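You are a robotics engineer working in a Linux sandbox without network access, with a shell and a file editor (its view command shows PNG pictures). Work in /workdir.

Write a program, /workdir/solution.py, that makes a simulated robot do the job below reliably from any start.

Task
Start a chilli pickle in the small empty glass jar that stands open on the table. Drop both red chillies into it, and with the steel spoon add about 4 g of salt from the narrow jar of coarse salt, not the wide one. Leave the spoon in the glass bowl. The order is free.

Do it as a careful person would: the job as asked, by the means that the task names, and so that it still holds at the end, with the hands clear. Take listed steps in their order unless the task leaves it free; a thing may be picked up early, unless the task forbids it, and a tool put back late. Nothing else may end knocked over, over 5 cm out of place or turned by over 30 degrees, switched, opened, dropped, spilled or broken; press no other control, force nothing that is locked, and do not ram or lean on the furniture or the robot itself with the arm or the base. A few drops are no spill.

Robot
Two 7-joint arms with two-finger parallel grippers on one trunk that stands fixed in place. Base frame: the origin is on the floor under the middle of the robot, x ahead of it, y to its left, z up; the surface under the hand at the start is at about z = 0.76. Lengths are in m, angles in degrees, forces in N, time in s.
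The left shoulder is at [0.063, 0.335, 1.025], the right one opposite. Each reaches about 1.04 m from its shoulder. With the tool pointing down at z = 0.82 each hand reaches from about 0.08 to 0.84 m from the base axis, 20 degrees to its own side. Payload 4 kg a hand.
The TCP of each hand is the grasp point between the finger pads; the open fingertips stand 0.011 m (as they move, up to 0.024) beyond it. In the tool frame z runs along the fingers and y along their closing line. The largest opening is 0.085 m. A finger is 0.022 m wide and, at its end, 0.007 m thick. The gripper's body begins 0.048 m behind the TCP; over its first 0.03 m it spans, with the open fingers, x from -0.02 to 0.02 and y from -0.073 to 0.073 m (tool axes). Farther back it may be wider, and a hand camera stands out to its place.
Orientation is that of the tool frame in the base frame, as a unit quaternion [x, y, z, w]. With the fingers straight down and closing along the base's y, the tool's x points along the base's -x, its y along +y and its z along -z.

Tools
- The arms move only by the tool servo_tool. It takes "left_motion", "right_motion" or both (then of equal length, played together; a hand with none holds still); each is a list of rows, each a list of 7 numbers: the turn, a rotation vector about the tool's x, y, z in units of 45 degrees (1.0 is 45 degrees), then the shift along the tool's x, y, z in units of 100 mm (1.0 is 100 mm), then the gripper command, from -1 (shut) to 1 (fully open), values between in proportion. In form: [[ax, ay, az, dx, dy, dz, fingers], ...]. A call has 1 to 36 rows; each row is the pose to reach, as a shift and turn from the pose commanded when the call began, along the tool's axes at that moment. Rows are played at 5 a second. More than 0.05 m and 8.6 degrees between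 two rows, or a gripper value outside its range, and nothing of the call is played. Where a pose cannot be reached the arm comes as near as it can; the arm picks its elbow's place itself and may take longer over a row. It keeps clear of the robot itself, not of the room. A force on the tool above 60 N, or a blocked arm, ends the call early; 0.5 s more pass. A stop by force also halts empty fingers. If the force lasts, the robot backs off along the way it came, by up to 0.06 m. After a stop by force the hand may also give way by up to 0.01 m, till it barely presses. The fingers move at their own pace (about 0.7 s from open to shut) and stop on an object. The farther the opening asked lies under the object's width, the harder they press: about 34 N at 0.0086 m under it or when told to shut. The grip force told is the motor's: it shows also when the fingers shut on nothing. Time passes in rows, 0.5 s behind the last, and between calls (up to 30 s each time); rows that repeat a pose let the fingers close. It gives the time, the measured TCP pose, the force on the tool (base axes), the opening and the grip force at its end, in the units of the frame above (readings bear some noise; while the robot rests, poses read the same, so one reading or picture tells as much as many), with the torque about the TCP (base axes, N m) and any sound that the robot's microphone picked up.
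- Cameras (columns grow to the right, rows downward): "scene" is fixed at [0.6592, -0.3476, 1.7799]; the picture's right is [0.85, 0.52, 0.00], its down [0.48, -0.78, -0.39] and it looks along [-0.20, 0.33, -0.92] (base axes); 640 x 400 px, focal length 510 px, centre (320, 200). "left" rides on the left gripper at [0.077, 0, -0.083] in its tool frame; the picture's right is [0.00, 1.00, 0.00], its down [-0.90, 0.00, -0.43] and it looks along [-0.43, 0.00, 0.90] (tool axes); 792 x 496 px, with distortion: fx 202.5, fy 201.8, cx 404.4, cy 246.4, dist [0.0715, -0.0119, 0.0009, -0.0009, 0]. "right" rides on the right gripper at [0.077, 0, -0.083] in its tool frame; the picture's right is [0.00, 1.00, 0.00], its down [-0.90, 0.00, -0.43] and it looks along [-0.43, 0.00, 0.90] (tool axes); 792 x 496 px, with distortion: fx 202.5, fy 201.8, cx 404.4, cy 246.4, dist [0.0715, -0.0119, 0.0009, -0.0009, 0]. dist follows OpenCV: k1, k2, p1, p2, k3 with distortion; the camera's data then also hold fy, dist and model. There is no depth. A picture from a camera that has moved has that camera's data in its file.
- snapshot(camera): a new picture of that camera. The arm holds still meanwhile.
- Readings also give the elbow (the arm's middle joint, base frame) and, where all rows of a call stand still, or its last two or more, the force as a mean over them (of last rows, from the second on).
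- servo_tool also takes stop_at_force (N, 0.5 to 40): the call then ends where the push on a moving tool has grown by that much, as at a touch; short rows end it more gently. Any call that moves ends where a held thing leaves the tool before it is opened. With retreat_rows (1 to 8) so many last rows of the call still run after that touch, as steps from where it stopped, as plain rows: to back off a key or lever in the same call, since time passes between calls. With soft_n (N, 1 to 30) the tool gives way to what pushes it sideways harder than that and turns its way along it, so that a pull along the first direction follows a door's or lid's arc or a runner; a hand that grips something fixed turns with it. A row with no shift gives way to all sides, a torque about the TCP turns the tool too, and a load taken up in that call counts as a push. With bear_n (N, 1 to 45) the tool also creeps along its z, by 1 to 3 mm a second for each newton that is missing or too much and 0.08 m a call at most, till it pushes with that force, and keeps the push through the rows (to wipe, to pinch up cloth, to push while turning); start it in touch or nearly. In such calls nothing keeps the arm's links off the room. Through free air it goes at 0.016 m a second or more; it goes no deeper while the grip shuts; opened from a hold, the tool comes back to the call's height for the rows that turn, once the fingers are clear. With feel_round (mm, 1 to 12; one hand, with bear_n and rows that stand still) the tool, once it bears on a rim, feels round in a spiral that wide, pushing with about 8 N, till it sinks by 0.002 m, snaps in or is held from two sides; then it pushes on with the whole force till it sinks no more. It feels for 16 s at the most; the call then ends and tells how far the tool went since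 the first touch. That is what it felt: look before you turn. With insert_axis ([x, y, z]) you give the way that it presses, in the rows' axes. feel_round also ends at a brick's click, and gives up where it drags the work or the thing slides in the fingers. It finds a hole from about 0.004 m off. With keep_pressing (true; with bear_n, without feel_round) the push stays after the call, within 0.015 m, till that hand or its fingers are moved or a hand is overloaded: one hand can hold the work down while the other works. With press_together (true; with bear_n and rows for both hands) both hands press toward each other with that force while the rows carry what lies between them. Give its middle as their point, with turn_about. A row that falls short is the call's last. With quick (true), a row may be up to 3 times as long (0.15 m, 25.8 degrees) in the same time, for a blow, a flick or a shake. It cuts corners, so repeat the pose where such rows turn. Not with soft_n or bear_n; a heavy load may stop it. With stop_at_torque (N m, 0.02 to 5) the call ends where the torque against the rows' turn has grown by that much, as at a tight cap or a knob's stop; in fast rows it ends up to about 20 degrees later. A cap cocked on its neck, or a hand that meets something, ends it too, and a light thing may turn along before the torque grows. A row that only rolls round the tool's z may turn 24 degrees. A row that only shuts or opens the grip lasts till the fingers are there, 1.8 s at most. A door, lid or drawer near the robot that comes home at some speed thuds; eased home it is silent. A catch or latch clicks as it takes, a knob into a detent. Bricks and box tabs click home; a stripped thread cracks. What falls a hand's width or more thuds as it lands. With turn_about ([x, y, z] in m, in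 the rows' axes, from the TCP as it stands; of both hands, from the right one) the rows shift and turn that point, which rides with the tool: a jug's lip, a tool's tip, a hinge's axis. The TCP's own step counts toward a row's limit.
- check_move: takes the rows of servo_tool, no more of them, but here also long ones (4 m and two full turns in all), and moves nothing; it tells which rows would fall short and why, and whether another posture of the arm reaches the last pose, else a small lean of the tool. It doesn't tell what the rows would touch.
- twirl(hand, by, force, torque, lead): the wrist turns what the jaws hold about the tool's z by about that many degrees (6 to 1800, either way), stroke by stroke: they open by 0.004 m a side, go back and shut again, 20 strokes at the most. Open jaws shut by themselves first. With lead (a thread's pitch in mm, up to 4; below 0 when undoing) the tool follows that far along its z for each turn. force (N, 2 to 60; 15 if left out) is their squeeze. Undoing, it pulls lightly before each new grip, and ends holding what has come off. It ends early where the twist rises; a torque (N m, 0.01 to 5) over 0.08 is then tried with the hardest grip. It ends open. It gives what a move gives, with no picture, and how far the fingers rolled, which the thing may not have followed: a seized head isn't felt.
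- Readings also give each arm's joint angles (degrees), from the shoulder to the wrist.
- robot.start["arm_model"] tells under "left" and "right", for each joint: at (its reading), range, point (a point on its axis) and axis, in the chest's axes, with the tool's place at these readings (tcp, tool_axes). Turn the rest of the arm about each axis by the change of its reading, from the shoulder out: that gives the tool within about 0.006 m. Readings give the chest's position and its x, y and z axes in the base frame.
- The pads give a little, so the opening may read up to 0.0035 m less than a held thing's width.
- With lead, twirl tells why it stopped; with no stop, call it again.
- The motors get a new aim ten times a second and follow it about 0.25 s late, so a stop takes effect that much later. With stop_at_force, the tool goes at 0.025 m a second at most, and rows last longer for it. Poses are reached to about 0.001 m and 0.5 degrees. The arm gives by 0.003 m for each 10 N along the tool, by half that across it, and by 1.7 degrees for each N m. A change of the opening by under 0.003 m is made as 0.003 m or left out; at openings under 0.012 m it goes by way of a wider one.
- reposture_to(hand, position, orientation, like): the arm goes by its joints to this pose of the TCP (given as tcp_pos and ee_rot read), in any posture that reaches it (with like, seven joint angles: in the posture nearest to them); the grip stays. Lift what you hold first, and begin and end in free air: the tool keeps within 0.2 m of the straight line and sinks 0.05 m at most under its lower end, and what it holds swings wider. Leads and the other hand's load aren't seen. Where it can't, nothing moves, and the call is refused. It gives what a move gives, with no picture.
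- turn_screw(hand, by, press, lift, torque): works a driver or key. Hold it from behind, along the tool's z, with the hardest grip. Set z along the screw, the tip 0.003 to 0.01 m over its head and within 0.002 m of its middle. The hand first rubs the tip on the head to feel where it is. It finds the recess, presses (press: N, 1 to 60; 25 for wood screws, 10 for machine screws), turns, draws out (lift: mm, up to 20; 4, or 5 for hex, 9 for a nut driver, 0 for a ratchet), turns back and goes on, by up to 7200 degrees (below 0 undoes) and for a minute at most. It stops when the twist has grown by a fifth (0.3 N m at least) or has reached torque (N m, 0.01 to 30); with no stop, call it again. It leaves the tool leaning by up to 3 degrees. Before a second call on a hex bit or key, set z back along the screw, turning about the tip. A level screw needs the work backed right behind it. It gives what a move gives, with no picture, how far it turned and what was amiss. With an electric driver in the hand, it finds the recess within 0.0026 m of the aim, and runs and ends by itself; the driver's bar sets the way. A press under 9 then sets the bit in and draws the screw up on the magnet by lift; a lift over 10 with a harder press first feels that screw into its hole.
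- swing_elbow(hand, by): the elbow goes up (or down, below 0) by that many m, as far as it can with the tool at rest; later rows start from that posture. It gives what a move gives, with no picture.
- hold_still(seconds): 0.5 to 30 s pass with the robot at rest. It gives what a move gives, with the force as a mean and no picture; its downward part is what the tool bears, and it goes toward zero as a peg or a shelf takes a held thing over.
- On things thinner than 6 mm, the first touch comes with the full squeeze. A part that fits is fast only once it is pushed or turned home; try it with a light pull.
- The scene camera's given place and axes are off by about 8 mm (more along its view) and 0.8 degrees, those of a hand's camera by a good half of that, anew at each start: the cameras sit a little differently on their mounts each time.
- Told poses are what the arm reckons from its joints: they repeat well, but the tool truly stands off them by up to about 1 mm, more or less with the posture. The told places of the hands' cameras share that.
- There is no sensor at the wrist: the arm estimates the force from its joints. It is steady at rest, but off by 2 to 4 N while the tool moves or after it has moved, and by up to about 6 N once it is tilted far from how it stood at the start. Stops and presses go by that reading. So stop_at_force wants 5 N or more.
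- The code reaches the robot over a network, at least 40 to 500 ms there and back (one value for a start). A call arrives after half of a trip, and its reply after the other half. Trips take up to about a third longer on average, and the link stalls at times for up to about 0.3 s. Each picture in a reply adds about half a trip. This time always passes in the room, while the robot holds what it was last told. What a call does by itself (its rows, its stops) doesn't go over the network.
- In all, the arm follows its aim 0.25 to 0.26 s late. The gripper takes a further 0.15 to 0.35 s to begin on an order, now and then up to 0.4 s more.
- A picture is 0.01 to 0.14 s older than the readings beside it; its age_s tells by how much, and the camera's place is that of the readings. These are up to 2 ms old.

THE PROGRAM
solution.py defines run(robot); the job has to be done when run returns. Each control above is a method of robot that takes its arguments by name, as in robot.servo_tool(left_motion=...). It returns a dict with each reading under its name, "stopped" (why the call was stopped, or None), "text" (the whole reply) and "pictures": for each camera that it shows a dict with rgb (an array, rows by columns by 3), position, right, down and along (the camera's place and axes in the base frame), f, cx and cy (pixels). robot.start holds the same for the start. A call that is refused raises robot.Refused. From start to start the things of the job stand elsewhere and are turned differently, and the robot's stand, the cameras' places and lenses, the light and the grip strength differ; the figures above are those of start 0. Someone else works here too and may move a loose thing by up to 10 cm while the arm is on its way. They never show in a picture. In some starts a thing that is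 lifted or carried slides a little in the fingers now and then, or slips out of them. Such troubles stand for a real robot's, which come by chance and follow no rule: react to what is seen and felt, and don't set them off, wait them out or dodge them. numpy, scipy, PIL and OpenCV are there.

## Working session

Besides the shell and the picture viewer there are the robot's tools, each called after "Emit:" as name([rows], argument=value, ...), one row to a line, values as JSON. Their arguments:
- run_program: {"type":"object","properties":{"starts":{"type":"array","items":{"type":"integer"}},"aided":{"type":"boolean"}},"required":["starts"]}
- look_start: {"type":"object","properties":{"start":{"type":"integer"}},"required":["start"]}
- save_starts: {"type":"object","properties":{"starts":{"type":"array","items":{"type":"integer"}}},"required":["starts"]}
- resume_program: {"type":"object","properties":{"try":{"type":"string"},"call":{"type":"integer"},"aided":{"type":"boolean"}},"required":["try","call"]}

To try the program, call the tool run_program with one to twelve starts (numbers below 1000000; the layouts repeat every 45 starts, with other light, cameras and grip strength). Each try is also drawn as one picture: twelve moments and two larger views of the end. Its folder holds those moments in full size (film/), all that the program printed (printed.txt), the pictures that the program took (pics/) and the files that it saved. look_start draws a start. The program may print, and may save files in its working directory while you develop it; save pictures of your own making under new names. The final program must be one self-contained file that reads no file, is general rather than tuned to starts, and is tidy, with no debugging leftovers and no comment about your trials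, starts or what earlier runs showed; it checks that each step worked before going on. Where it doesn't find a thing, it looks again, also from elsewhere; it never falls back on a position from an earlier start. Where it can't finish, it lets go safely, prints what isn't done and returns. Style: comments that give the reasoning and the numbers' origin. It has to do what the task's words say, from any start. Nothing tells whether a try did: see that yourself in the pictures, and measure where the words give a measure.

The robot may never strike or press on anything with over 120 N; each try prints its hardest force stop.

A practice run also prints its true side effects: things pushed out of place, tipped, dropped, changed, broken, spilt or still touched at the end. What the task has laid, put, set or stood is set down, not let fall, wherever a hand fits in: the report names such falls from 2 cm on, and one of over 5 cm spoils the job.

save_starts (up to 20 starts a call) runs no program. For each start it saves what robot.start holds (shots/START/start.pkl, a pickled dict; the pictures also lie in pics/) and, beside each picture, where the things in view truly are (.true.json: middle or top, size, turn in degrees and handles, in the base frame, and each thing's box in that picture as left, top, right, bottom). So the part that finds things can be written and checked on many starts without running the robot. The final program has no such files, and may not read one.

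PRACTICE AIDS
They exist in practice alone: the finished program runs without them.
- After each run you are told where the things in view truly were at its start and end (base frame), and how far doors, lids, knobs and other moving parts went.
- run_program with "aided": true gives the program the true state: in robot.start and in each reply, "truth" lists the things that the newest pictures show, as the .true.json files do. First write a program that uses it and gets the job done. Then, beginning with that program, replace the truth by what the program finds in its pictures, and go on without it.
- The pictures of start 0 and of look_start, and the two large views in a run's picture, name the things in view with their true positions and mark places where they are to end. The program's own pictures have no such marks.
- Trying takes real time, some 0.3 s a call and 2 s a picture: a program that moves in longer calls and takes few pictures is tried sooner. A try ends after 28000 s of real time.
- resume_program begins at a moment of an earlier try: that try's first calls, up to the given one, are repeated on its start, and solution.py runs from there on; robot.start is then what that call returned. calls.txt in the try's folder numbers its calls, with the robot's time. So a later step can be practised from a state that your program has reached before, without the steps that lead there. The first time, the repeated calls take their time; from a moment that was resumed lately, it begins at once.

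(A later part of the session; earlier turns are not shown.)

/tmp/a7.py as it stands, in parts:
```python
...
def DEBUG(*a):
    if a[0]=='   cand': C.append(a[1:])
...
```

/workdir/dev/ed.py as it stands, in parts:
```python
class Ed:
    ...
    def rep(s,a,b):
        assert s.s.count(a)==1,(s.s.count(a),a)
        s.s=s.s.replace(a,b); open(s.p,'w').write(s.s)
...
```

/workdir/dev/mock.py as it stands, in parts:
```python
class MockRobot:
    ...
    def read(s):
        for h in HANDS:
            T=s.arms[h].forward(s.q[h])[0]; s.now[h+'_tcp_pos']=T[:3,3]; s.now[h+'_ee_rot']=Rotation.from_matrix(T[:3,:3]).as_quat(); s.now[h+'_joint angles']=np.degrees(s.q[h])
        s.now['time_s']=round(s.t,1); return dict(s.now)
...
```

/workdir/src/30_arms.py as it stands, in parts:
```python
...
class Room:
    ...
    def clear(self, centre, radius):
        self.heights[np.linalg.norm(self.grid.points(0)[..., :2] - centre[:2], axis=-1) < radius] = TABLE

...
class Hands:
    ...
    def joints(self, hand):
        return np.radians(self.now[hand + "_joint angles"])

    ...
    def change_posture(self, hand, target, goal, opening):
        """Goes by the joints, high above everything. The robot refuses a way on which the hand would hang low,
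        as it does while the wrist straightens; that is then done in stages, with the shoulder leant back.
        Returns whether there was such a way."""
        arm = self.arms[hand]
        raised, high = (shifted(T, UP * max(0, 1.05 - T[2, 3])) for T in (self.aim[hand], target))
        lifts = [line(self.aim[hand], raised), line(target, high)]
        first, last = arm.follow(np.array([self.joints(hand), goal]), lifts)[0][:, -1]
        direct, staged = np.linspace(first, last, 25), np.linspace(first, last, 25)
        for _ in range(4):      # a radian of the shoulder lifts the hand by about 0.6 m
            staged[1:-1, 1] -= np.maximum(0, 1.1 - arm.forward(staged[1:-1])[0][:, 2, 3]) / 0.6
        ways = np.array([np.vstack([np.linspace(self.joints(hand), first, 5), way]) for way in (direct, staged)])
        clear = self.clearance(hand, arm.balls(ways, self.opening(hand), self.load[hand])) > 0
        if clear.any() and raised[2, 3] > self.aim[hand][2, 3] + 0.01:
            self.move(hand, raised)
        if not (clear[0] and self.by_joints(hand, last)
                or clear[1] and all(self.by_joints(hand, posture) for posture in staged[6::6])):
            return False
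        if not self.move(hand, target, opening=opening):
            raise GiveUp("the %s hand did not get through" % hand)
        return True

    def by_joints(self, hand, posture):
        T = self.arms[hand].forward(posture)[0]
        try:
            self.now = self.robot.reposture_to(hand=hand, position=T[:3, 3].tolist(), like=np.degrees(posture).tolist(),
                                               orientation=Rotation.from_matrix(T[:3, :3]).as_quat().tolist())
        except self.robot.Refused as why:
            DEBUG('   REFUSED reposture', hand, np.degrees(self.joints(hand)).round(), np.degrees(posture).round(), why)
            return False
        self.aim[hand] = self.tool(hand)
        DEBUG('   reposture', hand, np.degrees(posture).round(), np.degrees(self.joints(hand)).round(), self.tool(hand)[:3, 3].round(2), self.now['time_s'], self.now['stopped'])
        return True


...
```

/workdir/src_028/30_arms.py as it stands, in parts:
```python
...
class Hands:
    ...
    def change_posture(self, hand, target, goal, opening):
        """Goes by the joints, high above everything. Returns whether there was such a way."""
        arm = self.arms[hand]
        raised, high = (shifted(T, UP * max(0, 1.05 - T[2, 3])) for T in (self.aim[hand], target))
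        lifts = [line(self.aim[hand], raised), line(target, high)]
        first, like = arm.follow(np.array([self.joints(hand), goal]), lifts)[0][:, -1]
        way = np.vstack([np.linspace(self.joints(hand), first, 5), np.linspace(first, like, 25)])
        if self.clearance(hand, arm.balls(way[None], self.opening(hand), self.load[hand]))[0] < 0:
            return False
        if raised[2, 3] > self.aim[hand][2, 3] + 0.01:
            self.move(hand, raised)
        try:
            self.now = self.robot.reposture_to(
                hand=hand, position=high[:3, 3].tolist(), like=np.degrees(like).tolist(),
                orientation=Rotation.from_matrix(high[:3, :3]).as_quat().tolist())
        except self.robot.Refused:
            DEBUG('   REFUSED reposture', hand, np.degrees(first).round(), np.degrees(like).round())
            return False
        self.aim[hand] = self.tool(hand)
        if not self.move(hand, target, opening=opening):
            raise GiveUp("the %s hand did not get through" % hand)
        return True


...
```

```bash
cd /workdir && sed -n 1,290p src/70_salt.py
```

```text
# ---------------------------------------------------------------- the salt

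SALT_WANTED = 4.0
SPOON_BALLS = [(0, 0, z, 0.008) for z in (0.06, 0.08, 0.1)] + [(-0.004, 0, z, 0.017) for z in (0.128, 0.153)]
JAR_TILT = 75               # the salt heaps at about 45 degrees, so it gathers at the low wall and stays in
JAR_ROLL = 50               # about the jar's axis, which brings the left camera over its mouth
UPRIGHT, DRAWN_BACK, JUST_SHORT, OVER_SPOON = range(4)      # the jar's poses at the place of scooping
SHOW = (0.018, 0.006, -10)  # where in the salt jar's mouth the spoon is shown to the left camera
GRAMS_PER_DEPTH = 500       # each mm that the spoon goes further into the heap loads half a gram


def spoon_at(place, azimuth, dip, roll=0.0):
    """Pose of the spoon with its tip at that place."""
    R = axes(heading(azimuth, dip), UP) @ turn([0, 0, 1], roll)
    return pose(place - R @ SPOON_TIP, R)


def spoon_in_jar(jar, depth, low, slant, roll=0.0):
    """Pose of the spoon in the tilted jar: its tip so deep under the rim and so far from the axis
    toward the low wall, its handle steeper than the axis by slant."""
    axis = jar[:3, 2]
    down = -unit(UP - axis * axis[2])
    return spoon_at(jar[:3, 3] - depth * axis + low * down, azimuth_of(-axis), dip_of(-axis) + slant, roll)


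def from_behind(spoon):
    """The right hand looks with its camera on top, rolls, and takes the handle's last 40 mm by its flat
    faces. It closes 2 mm high and 1.5 degrees flatter, so it lifts the spoon and doesn't lever it on the rim."""
    in_line = spoon @ pose((0.002, 0, 0.017), turn([0, 1, 0], 1.5))
    grip = in_line @ BY_THE_FACES
    return [shifted(back(in_line, 0.075), 0.02 * UP), back(grip, 0.05), grip, shifted(back(grip, 0.01), 0.09 * UP)]


class Salter(Keeper):
    """The salt lies 90 mm down in a jar with a mouth of 56 mm, where a spoon can't be levelled. So the
    left hand tilts that jar toward the spoon in the right hand."""

    def __init__(self, robot):
        super().__init__(robot)
        self.salt = 0.0             # grams in the pickle jar
        self.spooned = 0.0          # grams that were seen on the spoon on their way there
        self.bare = None            # picture of its floor without salt and its place then; () if none was to be had
        self.heap = 0.0655          # depth under the tilted jar's rim at which the spoon meets salt
        self.home = None            # pose in which the salt jar stood
        self.slide = np.zeros(3)    # from there to where it left the table
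        self.station = None         # its poses for scooping
        self.jar_fit = 0.34         # least score at which the jar is taken as seen in the hand
        self.spoon = None           # pose of the spoon in the glass bowl, as long as that is known

    # -- the spoon

    def see_spoon(self, pictures):
        spoon, fit = find_leaning_spoon(pictures, self.place("glass bowl"))
        self.spoon = spoon if fit > 0.22 else None
        for along in (0, 0.03) * (fit > 0.22):
            self.room.clear(carry(spoon, (0, 0, along)), 0.035)
        return self.spoon is not None

    def look_for_spoon(self):
        """The free hands look into the glass bowl, then again from elsewhere."""
        for hand in HANDS:
            self.rise(hand)
        for more, dip in ((0, 50), (35, 35)):
            pictures = []
            for hand in (h for h in HANDS if not self.held[h]):
                pictures.append(self.look_at(hand, "glass bowl", more * (1 if hand == "right" else -1), dip))
                if self.see_spoon(pictures):
                    return
                self.rest(hand)
        raise GiveUp("the spoon is not to be seen in the glass bowl")

    def spoon_still_there(self, hand):
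        """A last look before the fingers go to the handle."""
        picture = self.still_there("glass bowl", hand)
        if not picture:
            self.spoon = None
            self.find_again("glass bowl", hand)
        return bool(picture) and self.see_spoon([picture])

    def turn_spoon(self, turns):
        """The left hand, or else the right one, pinches the handle by its edges and turns the spoon round in its
        bowl by one of these (penalty, degrees). It comes from above, or from behind where the bowl is far."""
        def keys(by, dip, side, swing):
            outward = azimuth_of(-self.spoon[:3, 2])
            z = heading(outward, dip)
            grip = pose(carry(self.spoon, (0, 0, 0.029)) - 0.014 * z, axes(z, side * heading(outward, dip - 90)))
            steps = np.linspace(0, by, 1 + int(np.ceil(abs(by) / swing)))
            arc = [swung(shifted(grip, 0.012 * UP), self.places["glass bowl"], UP, step) for step in steps]
            # From here the bowl shows clear of the fingers.
            view = shifted(back(grip, 0.08), 0.02 * UP - 0.07 * heading(outward) * (side > 0))
            return [view, back(grip, 0.06), grip, *arc,
                    shifted(arc[-1], -0.0115 * UP), shifted(back(arc[-1], 0.05), 0.04 * UP)]

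        ways = [(penalty + abs(dip - 70) / 10 + (side < 0), (by, dip, side))
                for penalty, by in turns for dip in (50, 60, 70, 85, 105, 125, 145) for side in (1, -1)]
        options = [(penalty, keys(*way, 30)) for penalty, way in ways]
        hand = "left" if self.rank("left", options, 0.085, ("glass bowl", "right")) else "right"
        self.make_way(OTHER[hand], self.places["glass bowl"])
        index = self.go_best(hand, options, opening=0.085, skip=("glass bowl",))
        planned = self.spoon
        if not self.spoon_still_there(hand) or gap(planned, self.spoon)[0] > 0.025:
            return
        _, over, grip, *arc, down, away = keys(*ways[index][1], 7.5)
        spoon, self.spoon = self.spoon, None
        self.go(hand, over, opening=0.036, step=0.015)
        self.go(hand, grip, step=0.015)
        self.grasp(hand, "spoon", (0.009, 0.016), inverse(grip) @ spoon, [])
        self.go(hand, arc[0], step=0.006)
        self.go(hand, *arc[1:], swing=8)
        self.go(hand, down, step=0.004)
        self.release(hand, 0.036)
        self.go(hand, away)
        self.spoon = swung(spoon, self.places["glass bowl"], UP, ways[index][1][0])

    def take_spoon(self):
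        """The scoop needs the spoon in line with the right hand. Where its handle points away from
        that hand, it is turned first."""
        for _ in range(7):
            if self.spoon is None:
                self.look_for_spoon()
            bowl = self.places["glass bowl"]
            off = wrap(azimuth_of(self.arms["right"].shoulder - bowl) - azimuth_of(-self.spoon[:3, 2]))
            turns = [0] + [wrap(off + more) for more in range(-45, 46, 15)]
            options = [(abs(wrap(by - off)) / 15, from_behind(swung(self.spoon, bowl, UP, by))) for by in turns]
            ranked = self.rank("right", options, 0.036, ("glass bowl", "left"))
            if not ranked:
                raise GiveUp("the right hand cannot get at the spoon")
            costs = {turns[index]: cost for cost, index, _ in ranked[::-1]}
            if costs.get(0, np.inf) > ranked[0][0] + 8:
                good = sorted(costs, key=costs.get)[:3]
                whole = [(costs[by] + abs(way) / 90, way) for by in good for way in (by, by - 360 * np.sign(by))]
                partly = [(30 + abs(by) * (1 - part) / 4, part * by) for _, by in whole[:2] for part in (0.35, 0.6)]
                self.turn_spoon(whole + partly)
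                continue
            self.make_way("left", bowl)
            planned = self.spoon
            self.go_best("right", [(0, from_behind(planned))], opening=0.036, skip=("glass bowl",))
            if self.spoon_still_there("right") and gap(planned, self.spoon)[0] < 0.025:
                spoon, self.spoon = self.spoon, None
                _, near, grip, up = from_behind(spoon)
                self.go("right", near, grip, step=0.015, swing=8.2)
                self.grasp("right", "spoon", (0.0008, 0.004), pose((0, 0, -0.017)) @ inverse(BY_THE_FACES), SPOON_BALLS)
                self.on_spoon = 0.0
                return self.go("right", up, step=0.02)
        raise GiveUp("the spoon could not be taken")

    def see_held_spoon(self, picture):
        """The handle slides and turns between the pads now and then. Returns whether they still have
        25 mm of it, and it still lies along them."""
        for more in (0, 12, -12, 24, -24):
            guess = swung(self.in_hand["right"], np.array([0, 0, 0.01]), [0, 1, 0], more)
            seen, fit = fit_held_spoon(picture, self.tool("right"), guess)
            if fit > (0.3 if more else 0.22):
                self.hold("right", seen)
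                break
        held = self.in_hand["right"]
        return held[2, 3] < 0 and abs(carry(held, (0, 0, 0.025))[0]) < 0.009 and held[2, 2] > np.cos(np.radians(13))

    def show_spoon(self):
        """The right camera cannot see the spoon past its own finger, so the free left hand looks at it."""
        self.rise("right")
        self.go_best("right", [(0, [self.holding("right", spoon_at(np.array([0.64, 0.03, 1.0]), 75, 5))])])
        self.rise("left")
        return all(map(self.see_held_spoon, self.look_from([("left", (0.60, 0.04, 1.07), -10, 45)])))

    def lay_spoon_down(self):
        """Leans the spoon in the glass bowl, 1 mm over where it will rest and with its tip 4 mm short of
        the far wall, so that it doesn't push the bowl."""
        def options(bowl):
            toward = azimuth_of(self.arms["right"].shoulder - bowl)
            found = []
            for more in range(-45, 46, 15):
                rest = leaning(bowl, np.array([[toward + more, 0, SPOON_OVERHANG + 0.004, 0.001]]))[0]
                grip = self.holding("right", rest)
                found.append((abs(more) / 15, [shifted(back(grip, 0.01), 0.09 * UP), shifted(grip, 0.015 * UP), grip,
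                                               back(grip, 0.055), from_behind(rest)[0]]))
            return found

        self.show_spoon()
        self.rest("left")
        index, _ = self.come_to("right", "glass bowl", options, skip=("glass bowl",))
        _, near, grip, *away = options(self.places["glass bowl"])[index][1]
        self.go("right", near, step=0.02)
        self.go("right", grip, step=0.005)
        self.release("right", 0.036)
        self.go("right", *away, step=0.025, swing=8.2)
        self.spoon_still_there("right")

    # -- the salt jar

    def slide_for(self, rim, azimuth):
        """Beyond 0.9 m the shoulder can barely lift the full jar, so that is first drawn in along the
        table. None where something stands in the way."""
        ray = (rim - self.arms["left"].shoulder) * [1, 1, 0]
        slide = -max(0, np.linalg.norm(ray) - 0.895) / (unit(ray) @ heading(azimuth)) * heading(azimuth)
        foot = np.array([[[*(rim + slide)[:2], TABLE + 0.04, 0.04]]])
        return None if slide.any() and self.room.crowding(foot, 0.005, ("salt jar",)).max() > 0 else slide

    def take_salt_jar(self):
        """From the side and low down, near its centre of mass, where the 3.5 N of its weight cannot
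        turn it between the pads. The palm stays just clear of the glass. Where it can, the hand comes
        from a little higher, where its camera sees the rim against the salt."""
        def standing(rim, grip):
            return pose([*rim[:2], TABLE + JAR_HEIGHT], axes(UP, grip[:3, 2]))

        def options(rim):
            toward = azimuth_of(rim - self.arms["left"].shoulder)
            found = []
            for more, dip, rise in itertools.product(range(-60, 61, 12), (20, 26), (0.0, 0.05)):
                short, slide = 0.002 if dip == 20 else 0.0055, self.slide_for(rim, toward + more)
                grip = pose([*rim[:2], TABLE + 0.052] - short * heading(toward + more),
                            axes(heading(toward + more, dip), UP))
                drawn = shifted(grip, 0.002 * UP + (0 if slide is None else slide))
                held = inverse(standing(rim, grip)) @ grip
                keys = [shifted(back(grip, 0.095), (0.015 + rise) * UP), shifted(back(grip, 0.055), rise / 2 * UP),
                        grip, drawn, shifted(drawn, 0.14 * UP), *[jar @ held for jar in self.station_at(0.62, 0.18, 0)]]
                found.append((abs(more) / 25 + (dip - 20) / 2 - rise * 40 + 20 * (slide is None), keys))
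            return found

        self.rise("left")
        index, _ = self.come_to("left", "salt jar", options, closer=1, opening=0.085, skip=("salt jar",))
        _, near, grip, drawn, up, *_ = options(self.places["salt jar"])[index][1]
        self.go("left", near, grip, step=0.015)
        jar, self.home = standing(self.places["salt jar"], grip), standing(self.homes["salt jar"], grip)
        self.slide = (drawn - grip + jar - self.home)[:3, 3] * [1, 1, 0]
        self.grasp("left", "salt jar", (0.069, 0.079), inverse(grip) @ jar, [(0, 0, -0.085, 0.04), (0, 0, -0.03, 0.04)])
        self.station = None
        self.room.glass.pop("salt jar", None)
        self.go("left", *line(grip, drawn, 0.012), up, step=0.02)

    def see_held_jar(self):
        """Whether the jar shows where it should be in the hand. In poor light the score is lower
        throughout, so the same low score is not doubted twice."""
        seen, fit = fit_held_jar(self.picture("left"), self.in_hand["left"])
        if fit < self.jar_fit or abs(self.opening("left") - self.width["left"]) > 0.004:
            self.jar_fit = min(self.jar_fit, max(0.85 * fit, 0.24))
            return False
        self.hold("left", seen)
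        return True

    def jar_sits_well(self):
        """A jar that has slid far would lead the spoon's handle against the left camera."""
        if not self.see_held_jar():
            return False
        camera = carry(inverse(self.in_hand["left"]), (0.077, 0, -0.083))
        DEBUG('   camera in jar frame', camera.round(4))
        return camera[0] < -0.035 and camera[2] < 0.05

    def jar_stage(self):
        gaps = [gap(self.aim["left"], self.holding("left", jar)) for jar in self.station]
        return int(np.argmin(np.dot(gaps, (1, 0.003))))

    def move_jar(self, stage):
        """Along the station's poses, from the one that the jar is nearest to."""
        keys, now = [self.holding("left", jar) for jar in self.station], self.jar_stage()
        way = keys[now + 1:stage + 1] if stage > now else keys[stage:now][::-1]
        self.go("left", *way or [keys[stage]], step=0.02, swing=6)

    def part_hands(self):
        """The jar draws back from the spoon, which first comes to the middle of its mouth."""
        if self.held["left"] and self.station and self.jar_stage() > DRAWN_BACK:
            if self.held["right"] and gap(self.aim["right"], *self.in_jar(self.station[-1], SHOW))[0] > 0.005:
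                self.go("right", *self.in_jar(self.station[-1], SHOW), step=0.01, swing=5)
            self.move_jar(DRAWN_BACK)

    def put_salt_jar_back(self):
        """To the place and the turn that it had. It is lowered till the table takes it: the last 8 mm
        by feel, or the last 90 where it may hang lower in the hand than it did."""
        def over(height):
            return self.holding("left", shifted(self.home, self.slide + height * UP))

        if self.station:
            self.move_jar(UPRIGHT)
            self.station = None
            self.go_best("left", [(0, [over(0.15)])], steady=True)
        sure = self.see_held_jar()
        self.go("left", over(0.09), step=0.025)
        if sure:
            self.go("left", over(0.025), step=0.025)
            self.see_held_jar()
            self.go("left", over(0.006), step=0.008)
        self.move("left", over(-0.002), step=0.002 if sure else 0.004, stop_at_force=8)
        DEBUG('   set down', sure, self.now['stopped'], (self.tool('left') @ self.in_hand['left'])[:3, 3] - self.home[:3, 3], self.now['left_contact_force'])
        if np.linalg.norm(self.slide) > 0.005:
            steps = 0.0015 * UP, 0.0015 * UP - self.slide, -self.slide
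            self.move("left", *[shifted(self.tool("left"), by) for by in steps], step=0.012)
        place = carry(self.tool("left"), self.in_hand["left"][:3, 3])
        self.release("left", 0.085)
```

```bash
cd /workdir && sed -n 290,540p src/70_salt.py
```

```text
        self.release("left", 0.085)
        self.note("salt jar", place)
        here = self.aim["left"]
        self.go("left", back(here, 0.055), shifted(back(here, 0.095), 0.065 * UP), step=0.02)
        self.still_there("salt jar", "left")

    # -- scooping

    def station_at(self, x, y, more):
        """Poses of the jar at a place for scooping: upright, tilted but drawn back, and in two steps
        pushed over the spoon. It tilts toward the right hand."""
        middle = np.array([x, y, 1.01])
        forward = azimuth_of(middle - self.arms["left"].shoulder) + more
        upright = pose(middle + 0.06 * UP, axes(UP, heading(forward)))
        tilted = swung(upright, middle, heading(forward), JAR_TILT)
        tilted = swung(tilted, middle, tilted[:3, 2], -JAR_ROLL)
        away = 0.13 * heading(forward + 90)
        return shifted(upright, away), shifted(tilted, away), back(tilted, 0.027), tilted

    def in_jar(self, jar, *keys):
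        return [self.holding("right", spoon_in_jar(jar, *key)) for key in keys]

    def scoop_keys(self, jar, depth):
        """The tip slides along the low wall, 4 mm over the glass, and rises out of the heap."""
        return self.in_jar(jar, (0.045, 0.016, 15), (0.058, 0.0295, 15), (depth, 0.0295, 15),
                           (depth - 0.002, 0.012, 0), (0.068, -0.004, -10), SHOW)

    def shed_keys(self, jar, roll):
        return self.in_jar(jar, (0.068, 0, -5), (0.068, 0, -5, -roll), (0.068, 0, -5), SHOW)

    def work_keys(self, jar):
        return self.in_jar(jar, SHOW) + self.scoop_keys(jar, 0.08) + self.shed_keys(jar, 60)

    def go_to_station(self):
        """The place where both arms move most freely, and that leaves the right one's way to the pickle jar clear."""
        stations = [self.station_at(x, y, more)
                    for x in (0.54, 0.62, 0.70) for y in (0.08, 0.16, 0.24) for more in (-15, 0, 15)]
        lane = np.linspace(self.arms["right"].shoulder, self.places["empty jar"])[:, :2]
        costs = 50 * np.maximum(0, 0.2 - cKDTree(lane).query([jars[DRAWN_BACK][:2, 3] for jars in stations])[0])
        for hand, options in (("left", [[self.holding("left", jar) for jar in jars] for jars in stations]),
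                              ("right", [self.work_keys(jars[-1]) for jars in stations])):
            costs += self.effort(hand, [route([self.aim[hand]] + keys, 0.04, 12) for keys in options], HANDS)
        DEBUG('   stations', np.sort(costs)[:6].round(1), stations[np.argmin(costs)][-1][:3, 3].round(2), round(azimuth_of(stations[np.argmin(costs)][0][:3, 0])))
        if costs.min() >= 100:
            raise GiveUp("the two hands have no place to work together")
        self.station = stations[np.argmin(costs)]
        self.go("left", *[self.holding("left", jar) for jar in self.station[:2]], swing=6)

    def spoon_to_station(self):
        """With salt on the spoon the arm cannot change its posture, so that has to suit the way on to the
        pickle jar, too. It is changed at the hand's resting place, well clear of the other hand."""
        keys, dumps = self.work_keys(self.station[-1]), self.dump_options(self.places["empty jar"])
        onward = [keys + dumps[index][1][:2] for _, index, _ in self.rank("right", dumps, skip=("empty jar",))[:6]]
        for plans in ([keys], onward):
            if not any(self.can("right", plan) for plan in plans):
                options = [(0, [REST["right"] @ BY_THE_FACES] + plan) for plan in plans]
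                if plans is onward and not (options and self.rank("right", options)):
                    return
                self.go_best("right", options)
            if gap(self.aim["right"], keys[0])[0] > 0.0005:
                self.go("right", keys[0])
                self.raise_elbow("right")

    def bring_spoon(self):
        """The spoon waits where the jar's mouth will come. The jar stops just short of it, where the left
        camera sees the spoon's point. Returns whether the spoon still lies well in the hand."""
        self.spoon_to_station()
        self.move_jar(JUST_SHORT)
        if not self.see_held_spoon(self.picture("left")):
            return False
        self.go("right", *self.in_jar(self.station[-1], SHOW))
        self.move_jar(OVER_SPOON)
        return True

    def weigh_by_eye(self, heaped):
        picture = self.picture("left")
        self.see_held_spoon(picture)
        grams = salt_on_spoon(picture, self.tool("right") @ self.in_hand["right"], heaped)
        DEBUG('   LOAD', heaped, round(grams, 2), self.now['time_s'])
        return grams

    def fill_spoon(self, least, most):
        """Scoops deeper while there is too little, and tips some back while there is too much. A spoon
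        rolled by 42 degrees keeps about 3 g, at 54 next to nothing."""
        jar, aim = self.station[-1], (least + most) / 2 if most < 2 else 0.85 * most
        load, roll = self.weigh_by_eye(False), 0
        for remaining in range(10)[::-1]:
            if load < least and remaining > 1:
                depth = float(np.clip(self.heap + (aim - load / 2) / GRAMS_PER_DEPTH, 0.061, 0.081))
                keys = self.scoop_keys(jar, depth)
                way = (route([self.aim["right"]] + keys[:2], 0.012, 6) + route(keys[1:5], 0.006, 5)
                       + line(*keys[4:], 0.012))
                if not self.play("right", way):
                    self.feel("right", False)
                    self.go("right", *keys[3:], step=0.006, swing=5)
                before, load, roll = load, self.weigh_by_eye(True), 0
                self.heap = depth - (load - before / 2) / GRAMS_PER_DEPTH + 0.001 * (load < before + 0.1)
                DEBUG('   scooped', round(depth, 4), 'heap', round(self.heap, 4))
            elif load > most:
                roll = max(roll + 3, np.interp(aim, (0.4, 1.5, 3.0, 4.0), (51, 47, 42, 38))) if remaining else 70
                self.go("right", *self.shed_keys(jar, roll), step=0.017, swing=7.5)
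                load = self.weigh_by_eye(False)
                DEBUG('   shed', roll)
            else:
                break
        self.on_spoon = load

    # -- into the pickle jar

    def dump_options(self, rim):
        """The spoon first tips its point up, so that the salt rolls back to its middle. Then it goes down into
        the jar as it tips forward, its point 7 mm from the far wall and its handle 4 mm over the near rim: the
        grains slide off 30 to 60 mm deep. From the rim's height they would hit the floor hard enough to jolt
        the jar along. Rows: the tip's place ahead of, left of and over the mouth's middle; dip; roll."""
        found = []
        toward = azimuth_of(rim - self.arms["right"].shoulder)
        for more, steep, lifted in itertools.product(range(-15, 76, 15), (52, 44, 36), (-16, -6, 5)):
            half, full = (0.003 - 0.0605 * np.tan(np.radians(dip)) for dip in (15 + steep / 2, steep))
            rows = ((0.06, 0.03, 0.125 - 0.003 * lifted, lifted, 0), (0.06, 0.03, 0.11, 5, 0), (0.022, 0, 0.013, 7, 0),
                    (0.024, 0, -0.005, 15, 0), (0.025, 0, -0.018, 23, 0), (0.029, 0, -0.032, 30, 0),
                    (0.030, 0, half, 15 + steep / 2, 0), (0.030, 0, full, steep, 0),
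                    (0.025, 0, full + 0.015, steep, -35), (0.023, 0, full + 0.018, steep, -70),
                    (0.018, 0, 0.03, steep, -70))
            level = axes(UP, heading(toward + more))
            keys = [spoon_at(rim + level @ place, toward + more, dip, roll) for *place, dip, roll in rows]
            penalty = abs(more - 40) / 25 + (52 - steep) / 3 + (lifted + 16) / 3
            found.append((penalty, [self.holding("right", key) for key in keys]))
        return found

    def empty_spoon(self):
        index, _ = self.come_to("right", "empty jar", self.dump_options, closer=1, skip=("empty jar",),
                                steady=True, step=0.025, swing=5)
        _, _, over, *inside, out = self.dump_options(self.places["empty jar"])[index][1]
        way = line(self.aim["right"], over, 0.02) + route([over] + inside, 0.022, 8.2) + line(inside[-1], out, 0.02)
        self.go("right", *way, swing=8.3)
        load, self.on_spoon = self.on_spoon, 0.0
        self.salt, self.spooned = self.salt + load, self.spooned + load
        self.count_salt()
        DEBUG('   SALT load %.2f spooned %.2f total %.2f' % (load, self.spooned, self.salt), self.now['time_s'])

    def bring_salt(self):
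        """Where the left hand bars the way to the pickle jar, it has to be freed before it can step aside."""
        try:
            self.empty_spoon()
        except GiveUp:
            self.return_salt_jar()
            raise

    def top_views(self, rim):
        """Poses from which the right camera sees the jar's whole floor through its mouth, past the fingers."""
        toward = azimuth_of(rim - self.arms["right"].shoulder)
        mount = inverse(self.pictures[1].tool) @ self.pictures[1].place()
        found = []
        slants, heights = ((33, 62), (42, 70)), (1.0, 1.04, 1.09)
        for more, (dip, roll), side, z in itertools.product(range(-30, 61, 15), slants, (-1, 1), heights):
            R = axes(heading(toward + more, dip), UP) @ turn([0, 0, 1], side * roll)
            eye = np.array([*rim[:2], z]) - 0.012 * heading(toward + more)
            found.append((abs(more - 20) / 30 + (z - 1) * 60, [pose(eye - R @ mount[:3, 3], R)]))
        return found

    def look_into_jar(self, views):
        """A picture of the pickle jar's floor and the jar's place, or () where the camera cannot be brought
        over it. From more than 22 mm off its axis the neck hides part of the floor."""
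        for _ in range(3):
            try:
                self.go_best("right", views(self.places["empty jar"]), steady=True)
            except GiveUp:
                break
            TAG('count')
            picture = self.view("right")
            place, score = find_vessel([picture], "empty jar", self.places["empty jar"], 0.04)
            DEBUG('   top view', place.round(4), round(score, 2), TRUTH('empty jar'))
            if score < 0.35:
                self.find_again("empty jar", "right")
                continue
            self.note("empty jar", place)
            if np.linalg.norm((picture.eye - place)[:2]) < 0.022:
                return picture, place
        return ()

    def count_salt(self):
        """Corrects the estimate by a count in the jar, seen just as its bare floor was if that can be. The count
        is twice as exact as the guess on the spoon, less so where the jar has shifted to other cloth. It is never
        let stray far from that guess, so that one which misses grains cannot go on asking for more."""
        if not self.bare:
            return
        bare, stood = self.bare
        seen = self.look_into_jar(lambda rim: [(-20, [shifted(bare.tool, rim - stood)])] + self.top_views(rim))
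        if seen:
            picture, rim = seen
            alike = np.interp(gap(picture.tool, bare.tool)[0], (0.01, 0.03), (1, 0))
            counts = salt_by_change(picture, bare, rim), salt_by_colour(picture, rim)
            counted = np.average(counts, weights=[1.5 * alike, 1])
            DEBUG('   counted %.2f alike %.2f (change %.2f colour %.2f)' % (counted, alike, *counts))
            self.salt += (0.6 + 0.2 * alike) * (counted - self.salt)
            self.salt = float(np.clip(self.salt, 0.7 * self.spooned, 1.5 * self.spooned))

    def add_salt(self):
        """Salt can't be taken out again, and the amount on the spoon is known less well than that in the
        jar. So the first spoonful is a little short, and smaller ones make up for what is counted."""
        self.place("empty jar"), self.place("salt jar")
        for _ in range(40):
            self.part_hands()
            missing = SALT_WANTED - self.salt
            if missing < 0.4:
                return
            if not self.held["right"]:
                self.return_salt_jar()
                self.take_spoon()
                if not self.show_spoon():
                    self.lay_spoon_down()
            elif self.on_spoon:
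                self.bring_salt()
            elif not self.held["left"]:
                self.rest("right")
                self.take_salt_jar()
            elif not self.jar_sits_well():
                self.return_salt_jar()
            elif not self.station:
                self.go_to_station()
            elif self.bare is None:
                self.bare = self.look_into_jar(self.top_views)
            elif self.bring_spoon():
                self.fill_spoon(0.65 * missing if missing > 2.5 else max(missing - 0.35, 0.15), 0.9 * missing + 0.25)
            else:
                self.return_salt_jar()
                self.lay_spoon_down()
        raise GiveUp("only about %.1f g are in the jar" % self.salt)

    def return_salt_jar(self):
        if self.held["left"] == "salt jar":
            self.part_hands()
            self.rest("right")
            self.put_salt_jar_back()
            self.rise("left")

    def return_spoon(self):
        if self.held["right"] == "spoon":
            self.lay_spoon_down()
        if self.spoon is None:
            self.look_for_spoon()
```

```bash
cd /workdir && cat src/80_chillies.py src/90_run.py; cat dev/strip.py; cat dev/build.sh
```

```text
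# ---------------------------------------------------------------- the chillies

POD_BALLS = [(x, 0, 0, 0.008) for x in (-0.05, -0.035, -0.02, 0.02, 0.035, 0.05)]     # the stalk may be at either end
FINGERTIP = 0.024           # beyond the TCP, with the fingers nearly shut
# Twist, pitch and lean of a pinch: the usual ones reach 0.85 m from the shoulder, the stretched ones 0.98 m.
# Twisted by 40 degrees, a pod still lies 3 mm clear of each finger, and turns into line as they shut.
PINCHES = (list(itertools.product((0, 180), (0, 15, 28, 40), (0, -15, 15))),
           list(itertools.product((0, 22, -22, 40, -40, 180, 158, -158, 140, -140), (40, 52, 62), (0, -15, 15))))


def pinch(pod, twist, pitch, lean):
    """The fingertips either side of a lying pod, their lowest corner 0.5 mm over the table. The tool
    stands upright with its x along the pod, or is pitched along it and leant across it to reach further."""
    R = axes(-UP, turn(UP, twist) @ pod[:3, 0]) @ turn([0, 1, 0], pitch) @ turn([1, 0, 0], lean)
    height = TABLE + 0.0005 - FINGERTIP * R[2, 2] + 0.011 * abs(R[2, 0]) + 0.012 * abs(R[2, 1])
    across = -0.008 * min(1, pitch / 20)
    along = (pod[2, 3] - height - across * R[2, 0]) / R[2, 2]
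    return pose(pod[:3, 3] - R @ [across, 0, along], R)


def pinched(pod, way):
    """The pod's pose in the hand."""
    return inverse(pinch(pod, *way)) @ pod @ pose(rotation=turn(UP, way[0]))


def pinch_keys(grip):
    """From 0.11 m back the whole pod shows beyond the fingers."""
    return [back(grip, 0.11), back(grip, 0.022), grip, shifted(back(grip, 0.06), 0.07 * UP)]


class Job(Salter):
    def __init__(self, robot):
        super().__init__(robot)
        self.pods = []              # last known poses of the red chillies on the table
        self.pods_in = 0
        self.red = 0.0              # area of red that has shown in the jar

    def look_around(self):
        self.survey()
        self.pods = find_chillies(self.pictures, Grid.around(*WORKTOP, 0.002))[:2]
        if "glass bowl" in self.places:
            self.see_spoon(self.pictures)

    def chillies_outside(self, pictures, grid):
        """A pod that is in the jar shows through the glass, so the jar is blanked out."""
        x, y, _ = self.place("empty jar")
        for picture in pictures:
            picture.cover = picture.cover + [(x, y, z, 0.046) for z in (0.78, 0.81, 0.84)]
        return find_chillies(pictures, grid)

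    def search_chillies(self):
        for hand in HANDS:
            self.rise(hand)
        pictures = []
        for views, side in ((NEAR_VIEWS, 0.6), (VIEWS, 0.6), (MORE_VIEWS, 0.9)):
            pictures += self.look_from(views)
            self.pods = self.chillies_outside(pictures, Grid((0.12, -side), (1.32, side), 0.002))[:2 - self.pods_in]
            if self.pods:
                return
        raise GiveUp("no further red chilli is to be seen")

    def drop_options(self, hand, rim, in_hand):
        """The hand lies nearly level, so that the pod hangs into the mouth. Its lower end, up to 58 mm from
        the fingers, leans back toward the hand and stays 9 mm inside the glass; the fingers keep 7 mm over it.
        Right over the jar the hand hides it, so it comes by a place beside it."""
        pitch = abs(dip_of(UP * in_hand[2, 0] + heading(0) * abs(in_hand[0, 0])))
        toward, side = azimuth_of(rim - self.arms[hand].shoulder), 1 if hand == "left" else -1
        found = []
        for more, dip in itertools.product(range(-75, 76, 15), (-5, 5, 15, 25, 33)):
            if 5 <= dip + pitch <= 46:
                ahead = max(0, 0.058 * np.sin(np.radians(dip + pitch)) - 0.022)
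                height = max(0.006, 0.019 + in_hand[0, 3] - (0.0315 + ahead) * np.tan(np.radians(dip)))
                R = axes(heading(toward + more, dip), UP)
                drop = pose(rim + ahead * heading(toward + more) + height * UP - R @ in_hand[:3, 3], R)
                over = shifted(drop, 0.062 * UP)
                beside = shifted(over, axes(UP, heading(toward + more)) @ [-0.05, side * 0.065, 0.012])
                keys = [beside, over, drop, shifted(back(drop, 0.04), 0.08 * UP)]
                found.append((abs(more) / 30 + abs(dip + pitch - 25) / 5, keys))
        return found

    def drop_cost(self, hand, in_hand):
        options = self.drop_options(hand, self.place("empty jar"), in_hand)
        drops = options and self.rank(hand, options, 0.01, HANDS + ("empty jar",))
        return drops[0][0] if drops else 1000

    def plan_pinch(self, pod):
        """The best hand for that pod and its ways of pinching it as (penalty, way), or None."""
        self.room.open_up(pod[:3, 3], 0.14)
        for ways in PINCHES:
            options = [(abs(wrap(2 * way[0])) / 6 + way[1] / 2 + abs(way[2]), pinch_keys(pinch(pod, *way)))
                       for way in ways]
            plans = []
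            for hand in HANDS:
                ranked = not self.held[hand] and self.rank(hand, options, 0.036, HANDS)
                if ranked:
                    best, far = ways[ranked[0][1]], np.linalg.norm(pod[:3, 3] - self.arms[hand].shoulder)
                    plans.append((ranked[0][0] + 20 * far + self.drop_cost(hand, pinched(pod, best)), hand,
                                  [(penalty, way) for (penalty, _), way in zip(options, ways) if way[1] <= best[1]]))
            DEBUG('   pinch plans', [(round(p[0], 1), p[1]) for p in plans])
            if plans:
                return min(plans, key=lambda plan: plan[0])[1:]

    def pick_chilli(self, hand, ways):
        """Takes the first of the known pods. Where that turns out to lie elsewhere, it only notes where."""
        pod = self.pods.pop(0)
        self.rise(hand)
        self.rest(OTHER[hand])
        index = self.go_best(hand, [(penalty, pinch_keys(pinch(pod, *way))) for penalty, way in ways], opening=0.036)
        TAG('pod')
        seen = self.chillies_outside([self.view(hand)], Grid.around(pod[:3, 3], 0.17, 0.001))
        seen = [p for p in seen if all(gap(p, known)[0] > 0.025 for known in self.pods)]
        DEBUG('   pod', pod[:3, 3].round(4), [p[:3, 3].round(4) for p in seen], ways[index], TRUTH('chilli'))
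        if not seen:
            return
        seen = min(seen, key=lambda p: gap(p, pod)[0])
        if seen[:3, 0] @ pod[:3, 0] < 0:
            seen = seen @ pose(rotation=turn(UP, 180))
        if gap(seen, pod)[0] > 0.02 or gap(seen, pod)[1] > 20:
            return self.pods.insert(0, seen)
        _, near, grip, up = pinch_keys(pinch(seen, *ways[index][1]))
        self.go(hand, near, step=0.025)
        self.move(hand, grip, step=0.005, stop_at_force=12)
        try:
            self.grasp(hand, "chilli", (0.003, 0.015), pinched(seen, ways[index][1]), POD_BALLS)
            self.go(hand, up, step=0.02)
        except Slipped:
            self.pods.insert(0, seen)       # it lies about where it was; the next look tells where
            raise

    def drop_chilli(self, hand):
        def options(rim):
            return self.drop_options(hand, rim, self.in_hand[hand])

        self.rise(hand)
        index, _ = self.come_to(hand, "empty jar", options, closer=2, skip=("empty jar",))
        *_, drop, away = options(self.places["empty jar"])[index][1]
        self.go(hand, drop)
        self.release(hand, 0.028)
        self.bare = ()              # under a pod no salt can be counted
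        self.go(hand, away, step=0.02)
        self.fingers(hand, 0.085)
        self.pods_in += self.chilli_went_in(hand)

    def chilli_went_in(self, hand):
        """More red shows in the jar: a pod adds 200 square mm or more. One pod can hide the other, so the
        hand looks from up to three places; then it is enough that no pod lies beside the jar."""
        start, before = self.aim[hand], self.red
        for aside in (0, 0.05, -0.05):
            spot = start @ pose((0, aside, 0))
            if aside and self.can(hand, [spot]):
                self.go(hand, spot)
            TAG('dropped')
            picture = self.still_there("empty jar", hand)
            if not picture:
                self.find_again("empty jar", hand)
                picture = self.view(hand)
            self.red = max(self.red, red_in_jar(picture, self.places["empty jar"]))
            DEBUG('   dropped', round(self.red * 1e6), TRUTH('chilli'))
            if self.red > before + 0.00012:
                return True
            for pod in self.chillies_outside([picture], Grid.around(self.places["empty jar"], 0.17, 0.001)):
                if all(gap(pod, known)[0] > 0.025 for known in self.pods):
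                    self.pods.append(pod)
                    return False
        return before > 0.00012

    def lay_down(self, hand):
        """On free cloth in the middle: a pod, so that the other hand can take it, and anything else
        that could not be put where it belongs."""
        name = self.held[hand]
        self.rise(hand)
        points = self.room.grid.points(TABLE)
        free = self.room.cloth.copy()
        for x, y, radius, _ in [*self.room.glass.values(), *[(*pod[:2, 3], 0.05, 0) for pod in self.pods]]:
            free &= np.hypot(points[..., 0] - x, points[..., 1] - y) > radius
        room = np.minimum(ndimage.distance_transform_edt(free) * self.room.grid.step, 0.1)
        spot = self.room.grid.at(peak(room - 0.1 * np.hypot(points[..., 0] - 0.5, points[..., 1]))[0], TABLE)
        rests = [spoon_at(spot + 0.08 * heading(azimuth) + 0.006 * UP, azimuth, 17) if name == "spoon" else
                 pose(spot + (POD_RADIUS + 0.001 if name == "chilli" else JAR_HEIGHT) * UP, axes(UP, heading(azimuth)))
                 for azimuth in range(0, 360, 20)]
        options = [(0, [shifted(grip, 0.13 * UP), shifted(grip, 0.02 * UP), grip, shifted(back(grip, 0.07), 0.05 * UP)])
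                   for rest in rests for grip in [self.holding(hand, rest)]]
        index = self.go_best(hand, options, steady=name == "salt jar")
        _, near, down, away = options[index][1]
        self.go(hand, near, step=0.025)
        self.move(hand, down, step=0.005, stop_at_force=10)
        self.release(hand, min(self.width[hand] + 0.022, 0.085))
        if name == "chilli":
            self.pods.insert(0, rests[index])
        self.go(hand, away, step=0.025)

    def add_chillies(self):
        out_of_reach = 0
        for _ in range(20):
            hand = next((h for h in HANDS if self.held[h] == "chilli"), None)
            if self.pods_in == 2:
                return
            if hand and self.drop_cost(hand, self.in_hand[hand]) < 1000:
                self.drop_chilli(hand)
            elif hand:
                self.lay_down(hand)
            elif not self.pods:
                self.search_chillies()
            elif plan := self.plan_pinch(self.pods[0]):
                self.pick_chilli(*plan)
            elif (out_of_reach := out_of_reach + 1) < len(self.pods) + 1:
                self.pods.append(self.pods.pop(0))
            else:
                raise GiveUp("%d out of reach" % len(self.pods))
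        raise GiveUp("only %d got into the jar" % self.pods_in)

    def let_go(self):
        """Whatever has gone wrong, nothing stays in the hands and they end clear of the things."""
        self.part_hands()
        if self.held["left"] and self.station:
            self.move_jar(UPRIGHT)
            self.station = None
        for hand in HANDS:
            if self.held[hand]:
                self.lay_down(hand)
            self.rise(hand)


def run(robot):
    """The salt goes in first, while the jar's floor is bare and the grains on it can be counted. Where
    a step fails, the others are still done, and then it and those after it get a second turn."""
    job = Job(robot)
    preparation = [("look over the table", job.look_around), ("stand the pickle jar on clean cloth", job.clear_footing)]
    steps = [("add the salt", job.add_salt),
             ("put the salt jar back", job.return_salt_jar),
             ("leave the spoon in the glass bowl", job.return_spoon),
             ("keep the pickle jar still", job.stop_creeping),
             ("drop both red chillies in", job.add_chillies),
             ("leave the salt jar in its place", lambda: job.mind("salt jar")),
             ("leave the pickle jar in its place", lambda: job.mind("empty jar"))]

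    def attempt(steps):
        failed = {}
        for text, step in steps:
            try:
                job.insist(step)
            except GiveUp as reason:
                failed[text] = reason
            DEBUG('STEP', text, job.now['time_s'], failed.get(text))
        return failed

    attempt(preparation)
    failed = attempt(steps)
    failed = attempt(itertools.dropwhile(lambda step: step[0] not in failed, steps))
    for text, reason in {**failed, **attempt([("clear the hands", job.let_go)])}.items():
        print("Not done: %s (%s)." % (text, reason))
    print("In the jar: about %.1f g of salt and %d red chillies." % (job.salt, job.pods_in))
"""strip.py out.py : src/*.py without the debugging statements"""
import ast,glob,sys
src=''.join(open(f).read() for f in sorted(glob.glob('/workdir/src/*.py')))
tree=ast.parse(src); drop=set()
def is_dbg(n):
    if isinstance(n,ast.Expr) and isinstance(n.value,ast.Call) and getattr(n.value.func,'id','') in('DEBUG','TAG'): return True
    if isinstance(n,ast.If) and not n.orelse and (getattr(n.test,'id','')=='DEBUG' or all(map(is_dbg,n.body))): return True
    return False
for n in ast.walk(tree):
    if is_dbg(n): drop|=set(range(n.lineno,n.end_lineno+1))
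out=''.join(l for k,l in enumerate(src.splitlines(True),1) if k not in drop)
for w in('DEBUG','TAG(','TRUTH','truth','open('): assert w not in out,w
tree=ast.parse(out); open(sys.argv[1],'w').write(out)
# unused names
loads={n.id for n in ast.walk(tree) if isinstance(n,ast.Name) and isinstance(n.ctx,ast.Load)}|{n.attr for n in ast.walk(tree) if isinstance(n,ast.Attribute) and isinstance(n.ctx,ast.Load)}
for n in ast.walk(tree):
    if isinstance(n,(ast.FunctionDef,ast.ClassDef)) and n.name not in loads and n.name not in('run','__init__'): print('unused def',n.name)
    if isinstance(n,ast.alias) and (n.asname or n.name) not in loads: print('unused import',n.name)
    if isinstance(n,ast.Attribute) and isinstance(n.ctx,ast.Store) and n.attr not in loads: print('unused attr',n.attr,n.lineno)
for n in tree.body:
    if isinstance(n,ast.Assign):
        for t in ast.walk(n):
            if isinstance(t,ast.Name) and isinstance(t.ctx,ast.Store) and t.id not in loads: print('unused const',t.id)
for f in ast.walk(tree):
    if isinstance(f,ast.FunctionDef):
        L={n.id for n in ast.walk(f) if isinstance(n,ast.Name) and isinstance(n.ctx,ast.Load)}
        for v in {n.id for n in ast.walk(f) if isinstance(n,ast.Name) and isinstance(n.ctx,ast.Store)}|{a.arg for a in f.args.args}:
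            if v not in L and v not in('_','self'): print('unused local',f.name,v)
print(len(out.splitlines()),'lines; longest',max(map(len,out.splitlines())),'; over 130:',sum(len(l)>130 for l in out.splitlines()),'; over 120:',sum(len(l)>120 for l in out.splitlines()))
#!/bin/bash
# build.sh [exp file] : solution.py = src/*.py + debug + experiment
cd /workdir; cat src/*.py dev/debug.py $1 > solution.py; python3 -m py_compile solution.py && wc -l solution.py
```

```bash
cd /workdir && python3 - <<'E'
exec(open('/workdir/dev/ed.py').read())
e=Ed('src/30_arms.py')
e.rep('''        if not (clear[0] and self.by_joints(hand, last)
                or clear[1] and all(self.by_joints(hand, posture) for posture in staged[6::6])):
            return False
''','''        arrived = clear[0] and self.by_joints(hand, last)
        if clear[1] and not arrived:
            for posture in staged[6::6]:        # a stage that is refused is left out; only the last one counts
                arrived = self.by_joints(hand, posture)
        if not arrived:
            return False
''')
e.rep('''        except self.robot.Refused as why:
            DEBUG('   REFUSED reposture', hand, np.degrees(self.joints(hand)).round(), np.degrees(posture).round(), why)
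''','''        except self.robot.Refused:
            DEBUG('   REFUSED reposture', hand, np.degrees(self.joints(hand)).round(), np.degrees(posture).round())
''')
E
cat dev/ed.py; sed -n 337,375p src/30_arms.py; time Q=1 python3 dev/t.py exp/none.py 1 4 6 2>&1 | tail -30
```

```text
class Ed:
    def __init__(s,p): s.p='/workdir/'+p; s.s=open(s.p).read()
    def rep(s,a,b):
        assert s.s.count(a)==1,(s.s.count(a),a)
        s.s=s.s.replace(a,b); open(s.p,'w').write(s.s)
    def between(s,a,b,new):
        i=s.s.index(a); j=s.s.index(b,i) if b else len(s.s)
        s.s=s.s[:i]+new+s.s[j:]; open(s.p,'w').write(s.s)
    def change_posture(self, hand, target, goal, opening):
        """Goes by the joints, high above everything. The robot refuses a way on which the hand would hang low,
        as it does while the wrist straightens; that is then done in stages, with the shoulder leant back.
        Returns whether there was such a way."""
        arm = self.arms[hand]
        raised, high = (shifted(T, UP * max(0, 1.05 - T[2, 3])) for T in (self.aim[hand], target))
        lifts = [line(self.aim[hand], raised), line(target, high)]
        first, last = arm.follow(np.array([self.joints(hand), goal]), lifts)[0][:, -1]
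        direct, staged = np.linspace(first, last, 25), np.linspace(first, last, 25)
        for _ in range(4):      # a radian of the shoulder lifts the hand by about 0.6 m
            staged[1:-1, 1] -= np.maximum(0, 1.1 - arm.forward(staged[1:-1])[0][:, 2, 3]) / 0.6
        ways = np.array([np.vstack([np.linspace(self.joints(hand), first, 5), way]) for way in (direct, staged)])
        clear = self.clearance(hand, arm.balls(ways, self.opening(hand), self.load[hand])) > 0
        if clear.any() and raised[2, 3] > self.aim[hand][2, 3] + 0.01:
            self.move(hand, raised)
        arrived = clear[0] and self.by_joints(hand, last)
        if clear[1] and not arrived:
            for posture in staged[6::6]:        # a stage that is refused is left out; only the last one counts
                arrived = self.by_joints(hand, posture)
        if not arrived:
            return False
        if not self.move(hand, target, opening=opening):
            raise GiveUp("the %s hand did not get through" % hand)
        return True

    def by_joints(self, hand, posture):
        T = self.arms[hand].forward(posture)[0]
        try:
            self.now = self.robot.reposture_to(hand=hand, position=T[:3, 3].tolist(), like=np.degrees(posture).tolist(),
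                                               orientation=Rotation.from_matrix(T[:3, :3]).as_quat().tolist())
        except self.robot.Refused:
            DEBUG('   REFUSED reposture', hand, np.degrees(self.joints(hand)).round(), np.degrees(posture).round())
            return False
        self.aim[hand] = self.tool(hand)
        DEBUG('   reposture', hand, np.degrees(posture).round(), np.degrees(self.joints(hand)).round(), self.tool(hand)[:3, 3].round(2), self.now['time_s'], self.now['stopped'])
        return True


def thin(poses, step, swing):
== start 1
In the jar: about 4.0 g of salt and 2 red chillies.
t 308 reposes 0 pics 65 cpu 11.8
== start 4
In the jar: about 4.0 g of salt and 2 red chillies.
t 313 reposes 1 pics 59 cpu 11.7
== start 6
In the jar: about 4.0 g of salt and 2 red chillies.
t 310 reposes 0 pics 59 cpu 12.1
real	0m36.726s
user	0m48.038s
sys	0m0.754s
```

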